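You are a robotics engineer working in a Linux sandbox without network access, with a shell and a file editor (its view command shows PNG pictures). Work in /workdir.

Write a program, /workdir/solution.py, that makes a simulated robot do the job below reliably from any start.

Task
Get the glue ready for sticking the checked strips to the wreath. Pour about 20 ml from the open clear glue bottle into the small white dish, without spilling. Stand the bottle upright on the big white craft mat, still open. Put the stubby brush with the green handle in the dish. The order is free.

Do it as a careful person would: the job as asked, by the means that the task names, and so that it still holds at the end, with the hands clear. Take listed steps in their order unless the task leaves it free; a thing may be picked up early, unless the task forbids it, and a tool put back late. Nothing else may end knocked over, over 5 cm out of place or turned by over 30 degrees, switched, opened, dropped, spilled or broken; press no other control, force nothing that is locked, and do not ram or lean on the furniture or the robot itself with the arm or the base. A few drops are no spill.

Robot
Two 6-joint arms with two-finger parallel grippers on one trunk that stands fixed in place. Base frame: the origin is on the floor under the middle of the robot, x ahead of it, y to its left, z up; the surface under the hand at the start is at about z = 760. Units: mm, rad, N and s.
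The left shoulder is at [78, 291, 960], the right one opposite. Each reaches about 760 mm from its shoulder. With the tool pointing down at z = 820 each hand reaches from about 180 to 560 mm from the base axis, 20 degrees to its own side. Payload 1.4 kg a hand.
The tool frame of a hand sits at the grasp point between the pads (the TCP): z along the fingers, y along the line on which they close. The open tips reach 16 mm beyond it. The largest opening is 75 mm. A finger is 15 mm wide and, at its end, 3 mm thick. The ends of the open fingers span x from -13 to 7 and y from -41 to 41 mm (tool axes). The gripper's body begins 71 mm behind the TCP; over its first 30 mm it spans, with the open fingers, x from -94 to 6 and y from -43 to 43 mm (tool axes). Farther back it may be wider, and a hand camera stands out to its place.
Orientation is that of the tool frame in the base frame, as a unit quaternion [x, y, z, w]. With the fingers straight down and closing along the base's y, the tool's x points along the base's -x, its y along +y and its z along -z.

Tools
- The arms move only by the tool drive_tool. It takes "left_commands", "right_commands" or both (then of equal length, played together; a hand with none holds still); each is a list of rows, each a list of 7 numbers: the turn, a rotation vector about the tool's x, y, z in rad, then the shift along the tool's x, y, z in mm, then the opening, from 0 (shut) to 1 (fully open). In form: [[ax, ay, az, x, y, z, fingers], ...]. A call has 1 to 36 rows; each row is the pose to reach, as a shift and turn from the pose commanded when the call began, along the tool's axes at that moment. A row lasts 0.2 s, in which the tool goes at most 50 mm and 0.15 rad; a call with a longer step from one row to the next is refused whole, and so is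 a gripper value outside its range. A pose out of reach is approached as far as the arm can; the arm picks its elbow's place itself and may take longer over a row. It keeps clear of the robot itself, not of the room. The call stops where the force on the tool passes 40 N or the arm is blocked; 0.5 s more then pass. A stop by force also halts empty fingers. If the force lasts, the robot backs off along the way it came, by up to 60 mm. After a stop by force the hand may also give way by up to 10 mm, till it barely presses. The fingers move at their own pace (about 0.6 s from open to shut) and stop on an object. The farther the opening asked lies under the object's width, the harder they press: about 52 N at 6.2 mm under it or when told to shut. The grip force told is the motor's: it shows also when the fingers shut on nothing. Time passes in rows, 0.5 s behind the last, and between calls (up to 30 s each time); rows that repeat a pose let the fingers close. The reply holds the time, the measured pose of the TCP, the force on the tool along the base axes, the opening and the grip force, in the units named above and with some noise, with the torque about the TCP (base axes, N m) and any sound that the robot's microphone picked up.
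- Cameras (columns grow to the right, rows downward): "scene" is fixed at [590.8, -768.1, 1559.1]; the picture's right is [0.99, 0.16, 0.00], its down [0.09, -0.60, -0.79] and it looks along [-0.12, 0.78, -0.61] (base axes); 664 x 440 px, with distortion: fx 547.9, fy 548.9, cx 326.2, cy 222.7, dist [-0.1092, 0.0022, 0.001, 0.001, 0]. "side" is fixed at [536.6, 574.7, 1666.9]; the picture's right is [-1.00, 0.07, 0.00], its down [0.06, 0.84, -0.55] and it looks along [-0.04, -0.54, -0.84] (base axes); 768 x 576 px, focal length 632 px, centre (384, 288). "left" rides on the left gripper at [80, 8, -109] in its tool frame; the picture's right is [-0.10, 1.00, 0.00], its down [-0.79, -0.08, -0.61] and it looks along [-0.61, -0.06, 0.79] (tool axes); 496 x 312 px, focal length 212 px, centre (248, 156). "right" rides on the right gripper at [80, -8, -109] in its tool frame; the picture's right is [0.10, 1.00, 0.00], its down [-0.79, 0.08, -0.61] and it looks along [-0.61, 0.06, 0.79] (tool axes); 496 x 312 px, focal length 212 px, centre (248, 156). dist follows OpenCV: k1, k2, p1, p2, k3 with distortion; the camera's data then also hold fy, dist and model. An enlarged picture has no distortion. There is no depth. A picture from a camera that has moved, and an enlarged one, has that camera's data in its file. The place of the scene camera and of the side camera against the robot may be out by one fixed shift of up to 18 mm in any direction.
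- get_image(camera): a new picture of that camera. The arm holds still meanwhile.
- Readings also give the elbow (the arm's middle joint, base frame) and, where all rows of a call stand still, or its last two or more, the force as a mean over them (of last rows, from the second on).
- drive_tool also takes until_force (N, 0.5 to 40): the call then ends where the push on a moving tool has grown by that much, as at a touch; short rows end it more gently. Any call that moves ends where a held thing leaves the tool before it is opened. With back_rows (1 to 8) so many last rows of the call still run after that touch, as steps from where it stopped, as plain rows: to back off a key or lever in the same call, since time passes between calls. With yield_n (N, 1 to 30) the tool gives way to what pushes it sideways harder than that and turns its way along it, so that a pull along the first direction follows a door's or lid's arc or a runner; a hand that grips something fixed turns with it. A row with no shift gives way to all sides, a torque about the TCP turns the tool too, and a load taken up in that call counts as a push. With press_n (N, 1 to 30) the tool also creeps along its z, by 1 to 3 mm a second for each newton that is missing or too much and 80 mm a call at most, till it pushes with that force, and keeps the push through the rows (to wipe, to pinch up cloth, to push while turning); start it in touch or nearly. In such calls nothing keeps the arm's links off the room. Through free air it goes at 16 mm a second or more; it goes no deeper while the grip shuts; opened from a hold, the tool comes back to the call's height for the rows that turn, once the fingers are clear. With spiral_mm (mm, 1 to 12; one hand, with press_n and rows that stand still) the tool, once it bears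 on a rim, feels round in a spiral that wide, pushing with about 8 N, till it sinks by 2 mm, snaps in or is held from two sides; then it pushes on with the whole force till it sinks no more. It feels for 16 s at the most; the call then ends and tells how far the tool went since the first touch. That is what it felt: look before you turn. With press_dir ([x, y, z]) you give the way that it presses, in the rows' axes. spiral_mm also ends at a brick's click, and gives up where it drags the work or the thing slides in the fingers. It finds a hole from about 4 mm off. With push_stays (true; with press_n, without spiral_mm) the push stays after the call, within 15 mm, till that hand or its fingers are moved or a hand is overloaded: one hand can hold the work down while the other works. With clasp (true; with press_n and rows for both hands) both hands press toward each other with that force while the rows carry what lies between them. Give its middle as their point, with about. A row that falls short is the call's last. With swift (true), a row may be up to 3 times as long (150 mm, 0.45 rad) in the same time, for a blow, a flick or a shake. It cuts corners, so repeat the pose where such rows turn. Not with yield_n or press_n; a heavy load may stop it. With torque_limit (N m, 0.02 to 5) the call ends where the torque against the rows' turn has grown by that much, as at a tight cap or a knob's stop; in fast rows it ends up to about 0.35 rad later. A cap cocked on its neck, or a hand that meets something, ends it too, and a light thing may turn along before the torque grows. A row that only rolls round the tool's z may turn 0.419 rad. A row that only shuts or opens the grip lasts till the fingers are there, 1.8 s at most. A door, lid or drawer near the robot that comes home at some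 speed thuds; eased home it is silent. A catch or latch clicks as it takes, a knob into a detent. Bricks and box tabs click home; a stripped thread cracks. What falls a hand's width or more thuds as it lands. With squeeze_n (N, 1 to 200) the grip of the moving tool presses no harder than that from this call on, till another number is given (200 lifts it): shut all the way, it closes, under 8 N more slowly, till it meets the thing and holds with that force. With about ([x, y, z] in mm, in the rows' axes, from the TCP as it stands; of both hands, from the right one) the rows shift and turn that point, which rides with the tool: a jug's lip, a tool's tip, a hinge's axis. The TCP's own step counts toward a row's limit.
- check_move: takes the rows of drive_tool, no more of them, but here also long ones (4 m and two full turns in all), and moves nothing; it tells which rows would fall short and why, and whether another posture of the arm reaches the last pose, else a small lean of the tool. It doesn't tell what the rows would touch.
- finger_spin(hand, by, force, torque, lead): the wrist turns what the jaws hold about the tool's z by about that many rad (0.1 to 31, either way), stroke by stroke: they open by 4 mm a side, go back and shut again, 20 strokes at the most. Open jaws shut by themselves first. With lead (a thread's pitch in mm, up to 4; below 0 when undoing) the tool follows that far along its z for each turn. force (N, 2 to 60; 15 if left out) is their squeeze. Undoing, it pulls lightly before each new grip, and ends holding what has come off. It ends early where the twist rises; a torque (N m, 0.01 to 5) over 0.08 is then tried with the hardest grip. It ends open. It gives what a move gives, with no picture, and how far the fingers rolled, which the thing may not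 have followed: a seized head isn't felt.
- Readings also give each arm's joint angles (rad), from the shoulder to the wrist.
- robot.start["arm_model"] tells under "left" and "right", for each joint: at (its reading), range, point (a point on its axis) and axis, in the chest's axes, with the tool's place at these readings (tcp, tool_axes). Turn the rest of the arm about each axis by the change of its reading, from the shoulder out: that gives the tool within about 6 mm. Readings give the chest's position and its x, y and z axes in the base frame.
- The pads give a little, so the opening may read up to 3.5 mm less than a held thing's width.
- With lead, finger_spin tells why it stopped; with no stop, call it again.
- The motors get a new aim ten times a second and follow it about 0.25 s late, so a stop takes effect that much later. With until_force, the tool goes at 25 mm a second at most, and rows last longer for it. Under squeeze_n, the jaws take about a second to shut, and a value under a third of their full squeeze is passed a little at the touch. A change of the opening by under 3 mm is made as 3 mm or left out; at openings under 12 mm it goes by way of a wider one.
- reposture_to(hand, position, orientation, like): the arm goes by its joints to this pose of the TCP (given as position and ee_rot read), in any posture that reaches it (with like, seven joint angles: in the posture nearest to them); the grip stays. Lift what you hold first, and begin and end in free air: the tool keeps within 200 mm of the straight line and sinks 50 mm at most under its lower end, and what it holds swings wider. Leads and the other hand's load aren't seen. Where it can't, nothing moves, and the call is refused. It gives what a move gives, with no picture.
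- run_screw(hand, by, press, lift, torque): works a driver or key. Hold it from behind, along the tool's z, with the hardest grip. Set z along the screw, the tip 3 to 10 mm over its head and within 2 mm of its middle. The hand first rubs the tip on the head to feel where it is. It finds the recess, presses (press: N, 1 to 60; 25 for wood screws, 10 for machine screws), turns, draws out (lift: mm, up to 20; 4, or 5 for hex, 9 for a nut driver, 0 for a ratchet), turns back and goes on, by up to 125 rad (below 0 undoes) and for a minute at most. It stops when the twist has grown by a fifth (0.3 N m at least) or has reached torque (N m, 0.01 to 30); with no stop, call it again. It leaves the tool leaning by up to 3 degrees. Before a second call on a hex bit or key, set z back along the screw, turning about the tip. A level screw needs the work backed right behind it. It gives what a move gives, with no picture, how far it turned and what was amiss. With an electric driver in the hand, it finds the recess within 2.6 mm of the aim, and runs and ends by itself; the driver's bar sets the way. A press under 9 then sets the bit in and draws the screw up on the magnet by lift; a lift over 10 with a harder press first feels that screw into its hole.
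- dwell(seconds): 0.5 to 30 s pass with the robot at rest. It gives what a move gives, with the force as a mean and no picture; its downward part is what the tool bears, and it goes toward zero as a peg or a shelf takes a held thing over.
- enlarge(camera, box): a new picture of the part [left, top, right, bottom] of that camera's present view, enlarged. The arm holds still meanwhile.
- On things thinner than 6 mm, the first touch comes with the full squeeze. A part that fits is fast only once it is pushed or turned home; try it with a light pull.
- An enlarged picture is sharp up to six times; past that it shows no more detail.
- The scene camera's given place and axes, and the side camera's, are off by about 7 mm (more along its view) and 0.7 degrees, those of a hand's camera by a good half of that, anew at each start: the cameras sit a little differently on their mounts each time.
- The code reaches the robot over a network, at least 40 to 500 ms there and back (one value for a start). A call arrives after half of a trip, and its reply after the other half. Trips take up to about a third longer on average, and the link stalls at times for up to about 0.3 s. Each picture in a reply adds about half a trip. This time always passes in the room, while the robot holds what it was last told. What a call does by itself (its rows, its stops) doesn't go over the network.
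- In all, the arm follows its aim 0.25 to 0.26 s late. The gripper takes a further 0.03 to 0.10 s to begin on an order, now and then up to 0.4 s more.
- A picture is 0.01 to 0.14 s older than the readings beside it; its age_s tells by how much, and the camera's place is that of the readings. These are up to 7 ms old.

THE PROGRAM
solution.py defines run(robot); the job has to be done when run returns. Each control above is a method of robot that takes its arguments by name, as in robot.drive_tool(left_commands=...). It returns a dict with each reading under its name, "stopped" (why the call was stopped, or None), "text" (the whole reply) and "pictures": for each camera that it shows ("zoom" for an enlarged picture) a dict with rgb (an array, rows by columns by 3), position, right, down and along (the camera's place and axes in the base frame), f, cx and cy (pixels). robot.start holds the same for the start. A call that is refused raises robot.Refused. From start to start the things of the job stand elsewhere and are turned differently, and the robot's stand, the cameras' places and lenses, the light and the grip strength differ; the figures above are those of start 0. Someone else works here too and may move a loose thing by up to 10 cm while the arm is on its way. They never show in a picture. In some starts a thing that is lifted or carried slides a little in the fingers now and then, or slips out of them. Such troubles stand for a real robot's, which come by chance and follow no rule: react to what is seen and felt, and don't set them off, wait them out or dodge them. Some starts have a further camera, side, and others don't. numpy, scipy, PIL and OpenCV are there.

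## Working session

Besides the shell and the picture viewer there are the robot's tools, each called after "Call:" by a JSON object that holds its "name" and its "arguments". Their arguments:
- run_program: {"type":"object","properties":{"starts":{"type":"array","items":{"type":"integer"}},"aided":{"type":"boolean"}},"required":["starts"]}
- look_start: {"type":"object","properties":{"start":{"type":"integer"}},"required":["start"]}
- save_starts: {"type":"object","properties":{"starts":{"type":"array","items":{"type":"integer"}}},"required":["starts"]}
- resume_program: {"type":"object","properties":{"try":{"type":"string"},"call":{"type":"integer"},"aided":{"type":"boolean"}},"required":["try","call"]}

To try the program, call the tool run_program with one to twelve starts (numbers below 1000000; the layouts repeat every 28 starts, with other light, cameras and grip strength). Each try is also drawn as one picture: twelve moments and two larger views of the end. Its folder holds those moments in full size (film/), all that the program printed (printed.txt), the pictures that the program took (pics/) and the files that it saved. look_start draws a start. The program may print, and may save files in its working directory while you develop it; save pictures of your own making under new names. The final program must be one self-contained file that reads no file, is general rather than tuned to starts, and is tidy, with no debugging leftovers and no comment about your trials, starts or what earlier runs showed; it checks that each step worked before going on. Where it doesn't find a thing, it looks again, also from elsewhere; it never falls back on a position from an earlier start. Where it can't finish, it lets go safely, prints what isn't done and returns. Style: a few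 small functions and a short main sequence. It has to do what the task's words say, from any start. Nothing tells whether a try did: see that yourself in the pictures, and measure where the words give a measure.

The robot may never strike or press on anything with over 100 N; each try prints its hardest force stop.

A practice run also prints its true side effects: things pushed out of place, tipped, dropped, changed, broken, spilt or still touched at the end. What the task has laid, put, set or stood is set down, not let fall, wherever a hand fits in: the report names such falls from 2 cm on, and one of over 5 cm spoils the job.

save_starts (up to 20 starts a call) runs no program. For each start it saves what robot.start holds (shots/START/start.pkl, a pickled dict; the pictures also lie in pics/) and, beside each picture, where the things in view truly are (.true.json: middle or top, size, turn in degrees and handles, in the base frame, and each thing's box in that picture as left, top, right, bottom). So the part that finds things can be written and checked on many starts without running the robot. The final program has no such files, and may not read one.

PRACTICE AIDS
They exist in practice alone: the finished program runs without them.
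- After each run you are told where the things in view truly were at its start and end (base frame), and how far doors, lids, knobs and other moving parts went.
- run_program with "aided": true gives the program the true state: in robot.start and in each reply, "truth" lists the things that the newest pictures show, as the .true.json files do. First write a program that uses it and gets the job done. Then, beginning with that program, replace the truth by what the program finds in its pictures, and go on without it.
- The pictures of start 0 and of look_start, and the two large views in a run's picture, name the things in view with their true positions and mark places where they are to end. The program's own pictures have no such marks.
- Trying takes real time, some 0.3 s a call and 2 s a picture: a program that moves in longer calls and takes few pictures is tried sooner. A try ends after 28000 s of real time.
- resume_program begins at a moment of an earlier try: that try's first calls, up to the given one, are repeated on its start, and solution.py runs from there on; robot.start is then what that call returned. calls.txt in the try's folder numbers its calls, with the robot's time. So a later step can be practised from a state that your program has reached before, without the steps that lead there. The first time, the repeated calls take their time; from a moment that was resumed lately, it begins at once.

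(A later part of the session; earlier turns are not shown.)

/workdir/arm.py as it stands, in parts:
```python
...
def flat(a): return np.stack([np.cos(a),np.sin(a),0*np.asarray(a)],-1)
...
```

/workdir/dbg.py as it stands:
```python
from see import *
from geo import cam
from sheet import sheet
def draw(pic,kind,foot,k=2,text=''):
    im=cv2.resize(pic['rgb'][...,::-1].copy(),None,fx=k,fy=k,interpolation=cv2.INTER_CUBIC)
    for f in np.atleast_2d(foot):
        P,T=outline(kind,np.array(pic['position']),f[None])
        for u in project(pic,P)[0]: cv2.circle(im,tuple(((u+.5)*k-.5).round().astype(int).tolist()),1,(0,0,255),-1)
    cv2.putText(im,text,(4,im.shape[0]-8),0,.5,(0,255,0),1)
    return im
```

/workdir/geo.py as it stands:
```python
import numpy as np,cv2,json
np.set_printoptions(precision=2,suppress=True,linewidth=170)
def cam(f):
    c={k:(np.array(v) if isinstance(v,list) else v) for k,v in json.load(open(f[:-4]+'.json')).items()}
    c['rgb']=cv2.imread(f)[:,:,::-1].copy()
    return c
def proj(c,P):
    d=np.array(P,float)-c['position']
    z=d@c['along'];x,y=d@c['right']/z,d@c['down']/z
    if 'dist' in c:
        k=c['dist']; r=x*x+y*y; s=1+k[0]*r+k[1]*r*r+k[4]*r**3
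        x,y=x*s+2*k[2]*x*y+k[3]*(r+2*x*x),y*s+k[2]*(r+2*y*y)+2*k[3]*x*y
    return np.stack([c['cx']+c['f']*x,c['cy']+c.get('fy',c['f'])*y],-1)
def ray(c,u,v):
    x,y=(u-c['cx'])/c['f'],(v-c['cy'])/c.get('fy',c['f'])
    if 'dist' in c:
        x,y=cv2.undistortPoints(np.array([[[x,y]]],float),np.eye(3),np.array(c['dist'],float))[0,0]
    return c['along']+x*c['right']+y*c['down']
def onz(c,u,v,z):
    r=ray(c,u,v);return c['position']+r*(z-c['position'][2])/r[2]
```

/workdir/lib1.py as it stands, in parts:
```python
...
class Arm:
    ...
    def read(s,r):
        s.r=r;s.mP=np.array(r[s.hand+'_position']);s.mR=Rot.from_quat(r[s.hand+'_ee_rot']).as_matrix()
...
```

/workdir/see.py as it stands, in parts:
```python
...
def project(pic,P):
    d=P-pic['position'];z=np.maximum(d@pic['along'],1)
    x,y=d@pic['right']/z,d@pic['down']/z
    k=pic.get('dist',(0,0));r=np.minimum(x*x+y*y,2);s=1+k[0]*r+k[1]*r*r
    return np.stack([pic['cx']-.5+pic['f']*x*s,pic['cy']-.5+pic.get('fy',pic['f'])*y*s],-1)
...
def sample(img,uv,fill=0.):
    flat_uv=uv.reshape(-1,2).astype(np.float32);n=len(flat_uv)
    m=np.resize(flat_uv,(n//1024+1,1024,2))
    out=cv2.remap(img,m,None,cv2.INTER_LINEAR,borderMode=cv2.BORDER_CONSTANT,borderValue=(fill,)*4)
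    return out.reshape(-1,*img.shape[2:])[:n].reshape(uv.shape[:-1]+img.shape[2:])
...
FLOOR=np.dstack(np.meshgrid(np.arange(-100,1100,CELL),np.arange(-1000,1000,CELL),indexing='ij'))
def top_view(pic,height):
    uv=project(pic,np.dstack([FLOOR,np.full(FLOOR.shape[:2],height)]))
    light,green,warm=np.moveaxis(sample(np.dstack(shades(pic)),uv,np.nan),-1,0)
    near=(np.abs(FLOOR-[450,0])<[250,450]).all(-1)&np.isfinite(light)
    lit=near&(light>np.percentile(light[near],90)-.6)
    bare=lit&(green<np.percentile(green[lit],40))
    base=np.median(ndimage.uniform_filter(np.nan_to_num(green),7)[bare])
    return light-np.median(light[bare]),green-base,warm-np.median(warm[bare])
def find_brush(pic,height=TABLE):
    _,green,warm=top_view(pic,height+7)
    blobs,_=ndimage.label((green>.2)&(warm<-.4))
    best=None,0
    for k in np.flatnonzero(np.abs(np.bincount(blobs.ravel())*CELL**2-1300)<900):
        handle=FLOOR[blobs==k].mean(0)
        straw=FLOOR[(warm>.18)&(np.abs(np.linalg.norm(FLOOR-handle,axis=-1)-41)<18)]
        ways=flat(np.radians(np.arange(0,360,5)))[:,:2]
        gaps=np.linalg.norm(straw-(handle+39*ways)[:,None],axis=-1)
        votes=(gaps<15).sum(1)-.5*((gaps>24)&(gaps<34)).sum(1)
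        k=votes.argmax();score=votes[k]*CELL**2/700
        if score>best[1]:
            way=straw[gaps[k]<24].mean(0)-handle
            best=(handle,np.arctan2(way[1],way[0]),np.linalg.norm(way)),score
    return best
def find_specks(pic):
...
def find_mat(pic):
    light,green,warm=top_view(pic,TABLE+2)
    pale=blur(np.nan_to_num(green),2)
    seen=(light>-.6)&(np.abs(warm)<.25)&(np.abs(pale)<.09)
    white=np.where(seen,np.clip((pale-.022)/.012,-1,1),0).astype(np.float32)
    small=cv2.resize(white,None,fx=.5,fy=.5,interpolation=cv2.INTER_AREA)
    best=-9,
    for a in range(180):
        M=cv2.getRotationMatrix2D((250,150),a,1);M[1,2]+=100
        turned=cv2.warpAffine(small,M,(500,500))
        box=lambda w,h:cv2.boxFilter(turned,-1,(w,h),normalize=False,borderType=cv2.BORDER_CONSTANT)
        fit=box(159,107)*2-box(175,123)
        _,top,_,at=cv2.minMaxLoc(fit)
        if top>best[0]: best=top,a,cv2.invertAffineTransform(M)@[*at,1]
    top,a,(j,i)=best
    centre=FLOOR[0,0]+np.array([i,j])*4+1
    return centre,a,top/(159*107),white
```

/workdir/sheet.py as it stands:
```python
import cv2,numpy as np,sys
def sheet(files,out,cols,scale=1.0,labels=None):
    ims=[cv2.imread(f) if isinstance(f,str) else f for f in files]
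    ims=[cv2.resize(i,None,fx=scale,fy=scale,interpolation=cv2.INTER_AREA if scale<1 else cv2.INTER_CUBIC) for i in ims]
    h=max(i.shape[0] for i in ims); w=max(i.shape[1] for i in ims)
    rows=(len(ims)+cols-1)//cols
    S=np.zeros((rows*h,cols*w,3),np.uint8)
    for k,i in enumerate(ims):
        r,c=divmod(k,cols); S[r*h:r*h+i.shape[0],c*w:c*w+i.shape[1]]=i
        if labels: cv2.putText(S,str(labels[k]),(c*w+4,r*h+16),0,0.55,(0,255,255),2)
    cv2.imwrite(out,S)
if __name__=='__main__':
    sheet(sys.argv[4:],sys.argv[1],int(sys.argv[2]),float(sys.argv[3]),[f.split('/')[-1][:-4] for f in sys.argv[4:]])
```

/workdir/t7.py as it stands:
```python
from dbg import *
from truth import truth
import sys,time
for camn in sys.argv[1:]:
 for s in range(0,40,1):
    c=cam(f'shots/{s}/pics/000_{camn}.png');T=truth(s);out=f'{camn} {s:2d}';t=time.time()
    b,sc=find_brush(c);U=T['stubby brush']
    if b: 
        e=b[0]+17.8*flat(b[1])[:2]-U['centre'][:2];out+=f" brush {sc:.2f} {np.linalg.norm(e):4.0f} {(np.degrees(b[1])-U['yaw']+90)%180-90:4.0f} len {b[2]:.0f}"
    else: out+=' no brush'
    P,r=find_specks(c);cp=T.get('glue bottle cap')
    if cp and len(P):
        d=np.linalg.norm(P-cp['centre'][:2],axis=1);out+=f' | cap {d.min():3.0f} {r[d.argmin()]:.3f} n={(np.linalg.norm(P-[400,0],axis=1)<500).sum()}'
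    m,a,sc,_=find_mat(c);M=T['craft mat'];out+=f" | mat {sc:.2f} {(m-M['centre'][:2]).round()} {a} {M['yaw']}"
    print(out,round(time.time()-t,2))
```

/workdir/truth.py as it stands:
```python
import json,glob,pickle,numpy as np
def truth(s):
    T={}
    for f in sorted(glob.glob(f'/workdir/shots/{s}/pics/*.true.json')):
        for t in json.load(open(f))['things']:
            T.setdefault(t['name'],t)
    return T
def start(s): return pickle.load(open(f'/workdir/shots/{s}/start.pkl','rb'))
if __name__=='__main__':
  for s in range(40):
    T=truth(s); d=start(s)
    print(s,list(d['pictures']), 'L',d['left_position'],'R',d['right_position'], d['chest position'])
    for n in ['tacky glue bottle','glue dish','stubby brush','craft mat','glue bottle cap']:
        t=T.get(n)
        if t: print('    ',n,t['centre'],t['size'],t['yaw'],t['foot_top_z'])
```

```bash
cd /workdir && cat > t8.py <<'E'
from dbg import *
from truth import truth
ims=[];lab=[]
for camn,s in [('scene',k) for k in(3,10,18,26,27,30,31,32,34,6,7,15,17,29,33,1,4)]+[('side',k) for k in (6,26,18,21)]:
    c=cam(f'shots/{s}/pics/000_{camn}.png');T=truth(s);U=np.array(T['stubby brush']['centre'])
    u,v=project(c,U);im=cv2.getRectSubPix(c['rgb'][...,::-1].copy(),(64,64),(u,v));ims.append(im);lab.append(f'{camn}{s}')
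    L,G,Y=top_view(c,767);m=np.linalg.norm(FLOOR-U[:2],axis=-1)<70
    print(camn,s,'G',np.nanpercentile(G[m],[1,50,97]).round(2),'Y',np.nanpercentile(Y[m],[2,50,98]).round(2),'area',((G>.2)&(Y<-.4)&m).sum()*4,((Y>.18)&m).sum()*4)
sheet(ims,'v/a.png',7,4,lab)
E
python3 t8.py
```

```text
scene 3 G [-0.    0.    0.27] Y [-0.35 -0.01  0.18] area 0 320
scene 10 G [-0.01  0.    0.3 ] Y [-0.39  0.    0.17] area 236 212
scene 18 G [-0.02  0.01  0.4 ] Y [-0.65  0.01  0.1 ] area 644 0
scene 26 G [-0.01  0.    0.25] Y [-0.32  0.    0.18] area 192 248
scene 27 G [-0.01  0.    0.5 ] Y [-0.76 -0.    0.16] area 1128 0
scene 30 G [-0.02  0.01  0.08] Y [-0.01  0.01  0.17] area 0 172
scene 31 G [-0.    0.01  0.28] Y [-0.36  0.    0.18] area 0 344
scene 32 G [-0.02  0.01  0.29] Y [-0.38  0.    0.18] area 244 348
scene 34 G [-0.03  0.01  0.17] Y [-0.21  0.    0.18] area 0 228
scene 6 G [-0.01  0.    0.32] Y [-0.53 -0.    0.17] area 508 188
scene 7 G [-0.01  0.    0.53] Y [-0.83  0.    0.16] area 1052 132
scene 15 G [-0.01  0.    0.54] Y [-0.89  0.    0.3 ] area 1028 824
scene 17 G [-0.01  0.    0.46] Y [-0.75 -0.    0.17] area 840 128
scene 29 G [-0.01  0.01  0.46] Y [-0.67 -0.    0.16] area 1024 120
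scene 33 G [-0.01  0.    0.51] Y [-0.81  0.    0.15] area 948 108
scene 1 G [-0.    0.    0.47] Y [-0.69 -0.01  0.2 ] area 968 436
scene 4 G [-0.01  0.01  0.6 ] Y [-1.02  0.    0.33] area 1192 2708
side 6 G [-0.01  0.    0.3 ] Y [-0.37 -0.    0.19] area 176 372
side 26 G [-0.01  0.    0.62] Y [-1.04  0.01  0.14] area 912 84
side 18 G [-0.01  0.    0.57] Y [-0.89  0.    0.16] area 1284 152
side 21 G [-0.01  0.01  0.64] Y [-1.13 -0.01  0.17] area 1136 192
```

View /workdir/v/a.png

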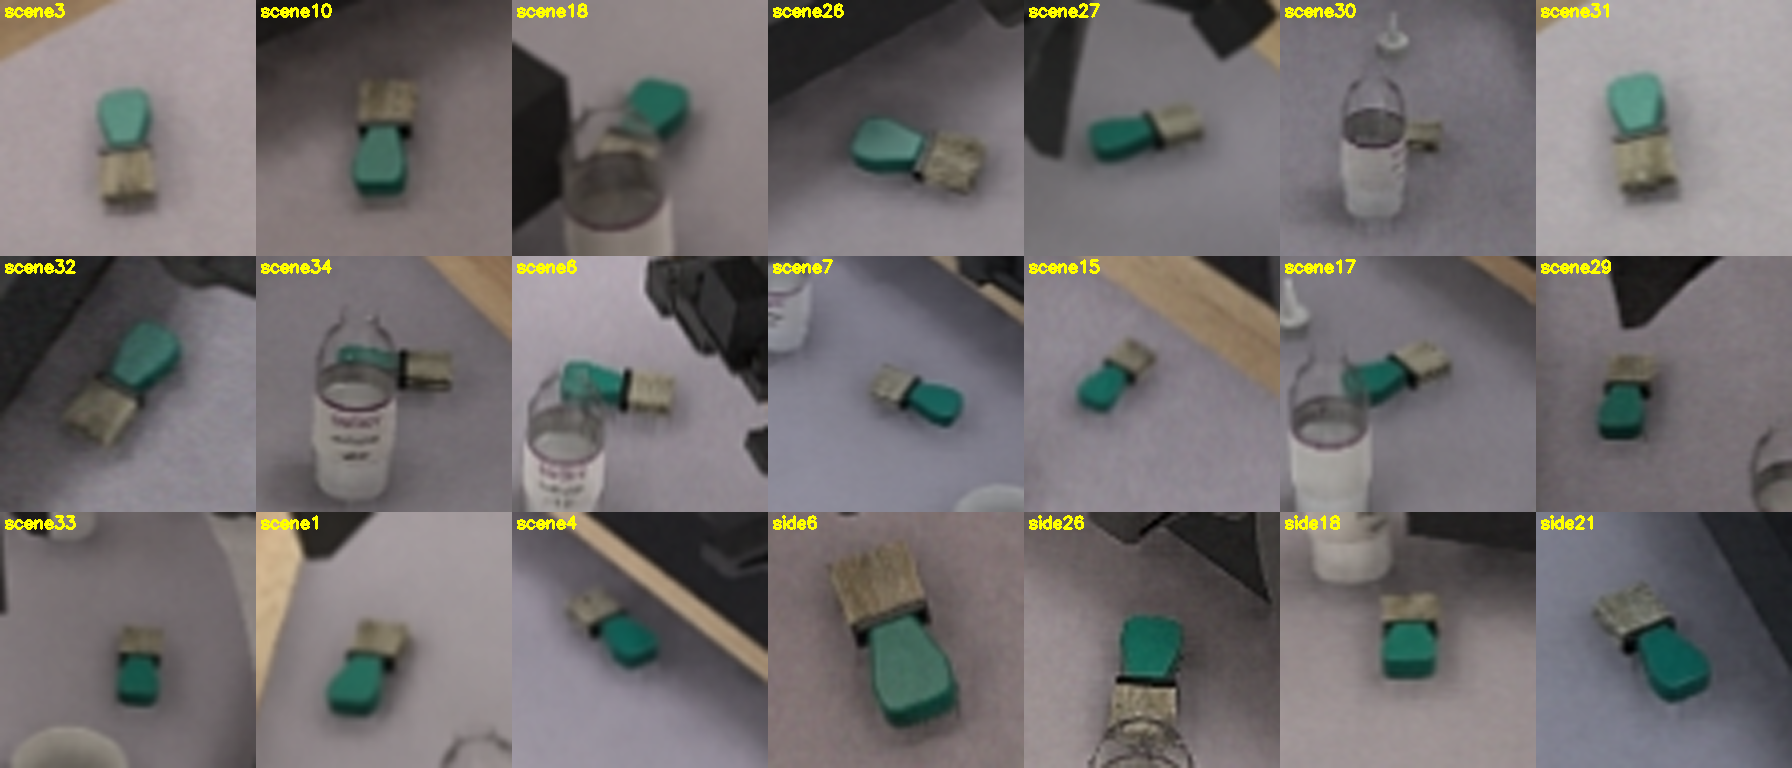

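```bash
cd /workdir && python3 - <<'E'
s=open('see.py').read()
s=s.replace("(green>.2)&(warm<-.4)","(green>.13)&(warm<-.8*green)&(warm>-2.4*green)")
s=s.replace("FLOOR[(warm>.18)&(np.abs","FLOOR[(warm>.06)&(warm+green>.19)&(warm<3.5*green)&(np.abs")
s=s.replace("""        fit=box(159,107)*2-box(175,123)
""","""        fit=box(159,107)*2-box(175,123)
        fit=np.where(cv2.warpAffine(ahead,M,(500,500))>0,fit,-1e5)
""").replace("    best=-9,\n","    best=-9,\n    ahead=((np.linalg.norm(FLOOR,axis=-1)<900)&(FLOOR[...,0]>250))[::2,::2].astype(np.uint8)\n")
open('see.py','w').write(s)
E
python3 t7.py scene side | cut -c1-100 | awk '{print}' | sed 's/| cap.*| mat/| mat/' | paste - - | cut -c1-190
cat > t9.py <<'E'
from dbg import *
ims=[]
for camn,s in (('scene',4),('side',4),('scene',18),('side',21),('scene',3),('side',14),('scene',20),('scene',31)):
    c=cam(f'shots/{s}/pics/000_{camn}.png')
    uv=project(c,np.dstack([FLOOR,np.full(FLOOR.shape[:2],765)]));im=sample(c['rgb'][...,::-1].copy(),uv)
    P,r=find_specks(c);px=lambda p:tuple(((p-FLOOR[0,0])/2)[::-1].astype(int).tolist())
    for p,k in zip(P,r):cv2.circle(im,px(p),12,(0,0,255) if k>.025 else (255,0,0),1)
    m,a,sc,w=find_mat(c);u,v=flat(np.radians(-a))[:2],flat(np.radians(90-a))[:2]
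    cv2.polylines(im,[np.array([px(m+i*214.5*u+j*319*v) for i,j in((1,1),(1,-1),(-1,-1),(-1,1))])],True,(0,255,0))
    ims.append(im[:500,50:950])
sheet(ims,'v/a.png',2)
E
python3 t9.py
```

```text
scene  0 brush 0.99   23   -2 len 41 | mat 0.63 [24.  2.] 2 -90.0 1.65	scene  1 brush 0.83   21   -1 len 39 | mat 0.79 [ -6. -28.] 1 -90.0 1.64
scene  2 brush 0.90   20    1 len 40 | mat 0.60 [25. -3.] 1 -90.0 1.65	scene  3 brush 0.94   11    1 len 40 | mat 0.59 [16. -2.] 136 -45.0 1.82
scene  4 brush 0.89   23    3 len 40 | mat 0.49 [ 12. -15.] 0 -90.0 1.82	scene  5 brush 0.99    8   -1 len 41 | mat 0.38 [  8. -37.] 3 -90.0 1.79
scene  6 brush 0.90   13   -3 len 36 | mat 0.89 [18. -7.] 0 -90.0 2.04	scene  7 brush 0.82   17    3 len 37 | mat 0.42 [0. 7.] 1 -90.0 1.56
scene  8 brush 0.94   14    1 len 40 | mat 0.62 [ -6. -15.] 2 -90.0 1.57	scene  9 brush 0.99    4    1 len 40 | mat 0.59 [ 4. -4.] 135 -45.0 1.72
scene 10 brush 0.85    4    0 len 41 | mat 0.57 [10. -8.] 1 -90.0 1.49	scene 11 brush 0.95   29    0 len 40 | mat 0.57 [12. 27.] 0 -90.0 1.62
scene 12 brush 0.96    6    0 len 37 | mat 0.38 [ -1. -16.] 1 -90.0 1.58	scene 13 brush 0.85   30    0 len 42 | mat 0.44 [-6. -3.] 2 -90.0 1.51
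scene 14 brush 0.83    9   -2 len 38 | mat 0.86 [ -4. -14.] 1 -90.0 1.57	scene 15 brush 0.81   29    0 len 38 | mat 0.51 [ 19. -24.] 1 -90.0 1.42
scene 16 brush 0.89   19    1 len 39 | mat 0.52 [ 21. -19.] 1 -90.0 1.57	scene 17 brush 0.88   15   -1 len 36 | mat 0.69 [  4. -13.] 0 -90.0 1.7
scene 18 brush 0.05    4    6 len 30 | mat 0.70 [-118. 1007.] 44 -135.0 1.48	scene 19 brush 0.84   19    0 len 39 | mat 0.88 [ 23. -20.] 135 -45.0 1.51
scene 20 brush 0.93    8    1 len 37 | mat 0.87 [5. 1.] 1 -90.0 1.49	scene 21 brush 0.94   12    2 len 37 | mat 0.36 [ -3. -15.] 46 -135.0 1.53
scene 22 brush 0.94   11   -1 len 37 | mat 0.58 [ -1. -13.] 136 -45.0 1.51	scene 23 brush 0.89   28   -0 len 38 | mat 0.82 [ -4. -29.] 0 -90.0 1.51
scene 24 brush 1.01    9   -1 len 39 | mat 0.48 [  4. -12.] 136 -45.0 1.53	scene 25 brush 1.02    5   -1 len 40 | mat 0.82 [10.  3.] 1 -90.0 1.49
scene 26 brush 0.94   21   -1 len 38 | mat 0.60 [20. -9.] 1 -90.0 1.45	scene 27 brush 0.89    5   -0 len 38 | mat 0.73 [ 1. 13.] 135 -45.0 1.57
scene 28 brush 0.97   31   -0 len 42 | mat 0.41 [-10.  21.] 0 -90.0 1.51	scene 29 brush 0.77   25    0 len 41 | mat 0.53 [-21. -20.] 1 -90.0 1.48
scene 30 no brush | mat 0.72 [16.  5.] 0 -90.0 1.46	scene 31 brush 0.96   13    1 len 40 | mat 0.30 [ 13. -17.] 136 -45.0 1.39
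scene 32 brush 0.97    2    0 len 40 | mat 0.71 [ 4. -3.] 0 -90.0 1.38	scene 33 brush 0.72   23    1 len 40 | mat 0.81 [-16.  35.] 0 -90.0 1.28
scene 34 brush 1.01   25  -18 len 40 | mat 0.89 [ -5. -12.] 1 -90.0 1.51	scene 35 brush 0.91   11    4 len 39 | mat 0.79 [ 8. -5.] 0 -90.0 1.49
scene 36 brush 0.93   12   -1 len 40 | mat 0.49 [ 18. -12.] 2 -90.0 1.41	scene 37 brush 0.99   21    0 len 39 | mat 0.73 [33. -7.] 136 -45.0 1.52
scene 38 brush 0.95   15   -1 len 37 | mat 0.53 [18. -5.] 0 -90.0 1.53	scene 39 brush 0.91   16   -2 len 38 | mat 0.65 [ 11. -41.] 2 -90.0 1.5
side  0 brush 0.93   11    1 len 37 | mat 0.60 [11. -0.] 1 -90.0 1.5	side  1 brush 1.02    6   -0 len 41 | mat 0.72 [ 3. -4.] 1 -90.0 1.49
side  2 brush 0.93    3   -0 len 39 | mat 0.31 [ 9. -7.] 1 -90.0 1.53	side  3 brush 0.97   10   -0 len 38 | mat 0.86 [ 2. 12.] 136 -45.0 1.53
side  4 brush 0.97   10    1 len 40 | mat 0.61 [17. -7.] 1 -90.0 1.45	side  5 brush 0.95    6    1 len 40 | mat 0.41 [ 4. -5.] 0 -90.0 1.53
side  6 brush 0.93    4    1 len 40 | mat 0.59 [-1.  0.] 1 -90.0 1.51	side  7 brush 1.01   12    0 len 39 | mat 0.34 [ 11. -26.] 2 -90.0 1.58
side  8 brush 0.97   21   -1 len 37 | mat 0.66 [10. 11.] 0 -90.0 1.52	side  9 brush 1.01   15    1 len 39 | mat 0.35 [-1.  5.] 136 -45.0 1.48
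side 10 brush 1.02   13   -0 len 38 | mat 0.84 [14. -9.] 0 -90.0 1.38	side 11 brush 0.95    6   -0 len 37 | mat 0.36 [  4. -21.] 1 -90.0 1.46
side 12 brush 0.93    3   -1 len 37 | mat 0.60 [  3. -17.] 2 -90.0 1.41	side 13 brush 0.93    5   -2 len 39 | mat 0.35 [ 4. -3.] 0 -90.0 1.55
side 14 brush 0.93   12    1 len 37 | mat 0.86 [ -8. -10.] 1 -90.0 1.49	side 15 brush 0.93    8    1 len 40 | mat 0.31 [  7. -24.] 1 -90.0 1.43
side 16 brush 0.95    8   -1 len 38 | mat 0.53 [12.  1.] 0 -90.0 1.47	side 17 brush 0.93   15    1 len 40 | mat 0.57 [  9. -29.] 1 -90.0 1.49
side 18 brush 0.71    7   -0 len 45 | mat 0.44 [ -3. -10.] 46 -135.0 1.3	side 19 brush 0.94   11    0 len 38 | mat 0.47 [19. -5.] 136 -45.0 1.3
side 20 brush 1.02   23   -1 len 40 | mat 0.67 [ 25. -15.] 1 -90.0 1.42	side 21 brush 0.93    6    1 len 39 | mat 0.57 [-0. -7.] 46 -135.0 1.49
side 22 brush 0.95    6   -1 len 40 | mat 0.76 [ 5. -8.] 136 -45.0 1.55	side 23 brush 0.99    2    0 len 39 | mat 0.86 [0. 3.] 0 -90.0 1.49
side 24 brush 1.01   12   -0 len 41 | mat 0.30 [ 19. -15.] 136 -45.0 1.59	side 25 brush 0.94   23    2 len 37 | mat 0.86 [ 0. 23.] 0 -90.0 1.47
side 26 brush 0.63   22   -0 len 34 | mat 0.63 [20.  7.] 1 -90.0 1.5	side 27 brush 0.98    1    1 len 38 | mat 0.75 [7. 4.] 136 -45.0 1.54
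side 28 brush 0.91   12    0 len 40 | mat 0.37 [  7. -16.] 1 -90.0 1.44	side 29 brush 1.02   16   -0 len 41 | mat 0.41 [ -5. -12.] 1 -90.0 1.5
side 30 brush 0.97    5    1 len 40 | mat 0.51 [5. 1.] 1 -90.0 1.47	side 31 brush 0.97    8   -0 len 38 | mat 0.56 [  5. -14.] 136 -45.0 1.52
side 32 brush 1.00   25    1 len 38 | mat 0.49 [29.  0.] 1 -90.0 1.49	side 33 brush 0.96   20   -1 len 41 | mat 0.83 [ 12. -17.] 0 -90.0 1.54
side 34 brush 0.94   20    2 len 39 | mat 0.86 [ -6. -23.] 0 -90.0 1.41	side 35 brush 1.01    7   -0 len 40 | mat 0.76 [ 0. -5.] 0 -90.0 1.57
side 36 brush 0.96   10    1 len 39 | mat 0.68 [ 14. -12.] 1 -90.0 1.45	side 37 brush 0.98   16    1 len 39 | mat 0.79 [-4.  8.] 136 -45.0 1.49
side 38 brush 0.93    8   -1 len 41 | mat 0.42 [ 13. -24.] 2 -90.0 1.44	side 39 brush 0.98   17    0 len 42 | mat 0.65 [24. -1.] 0 -90.0 1.5
```

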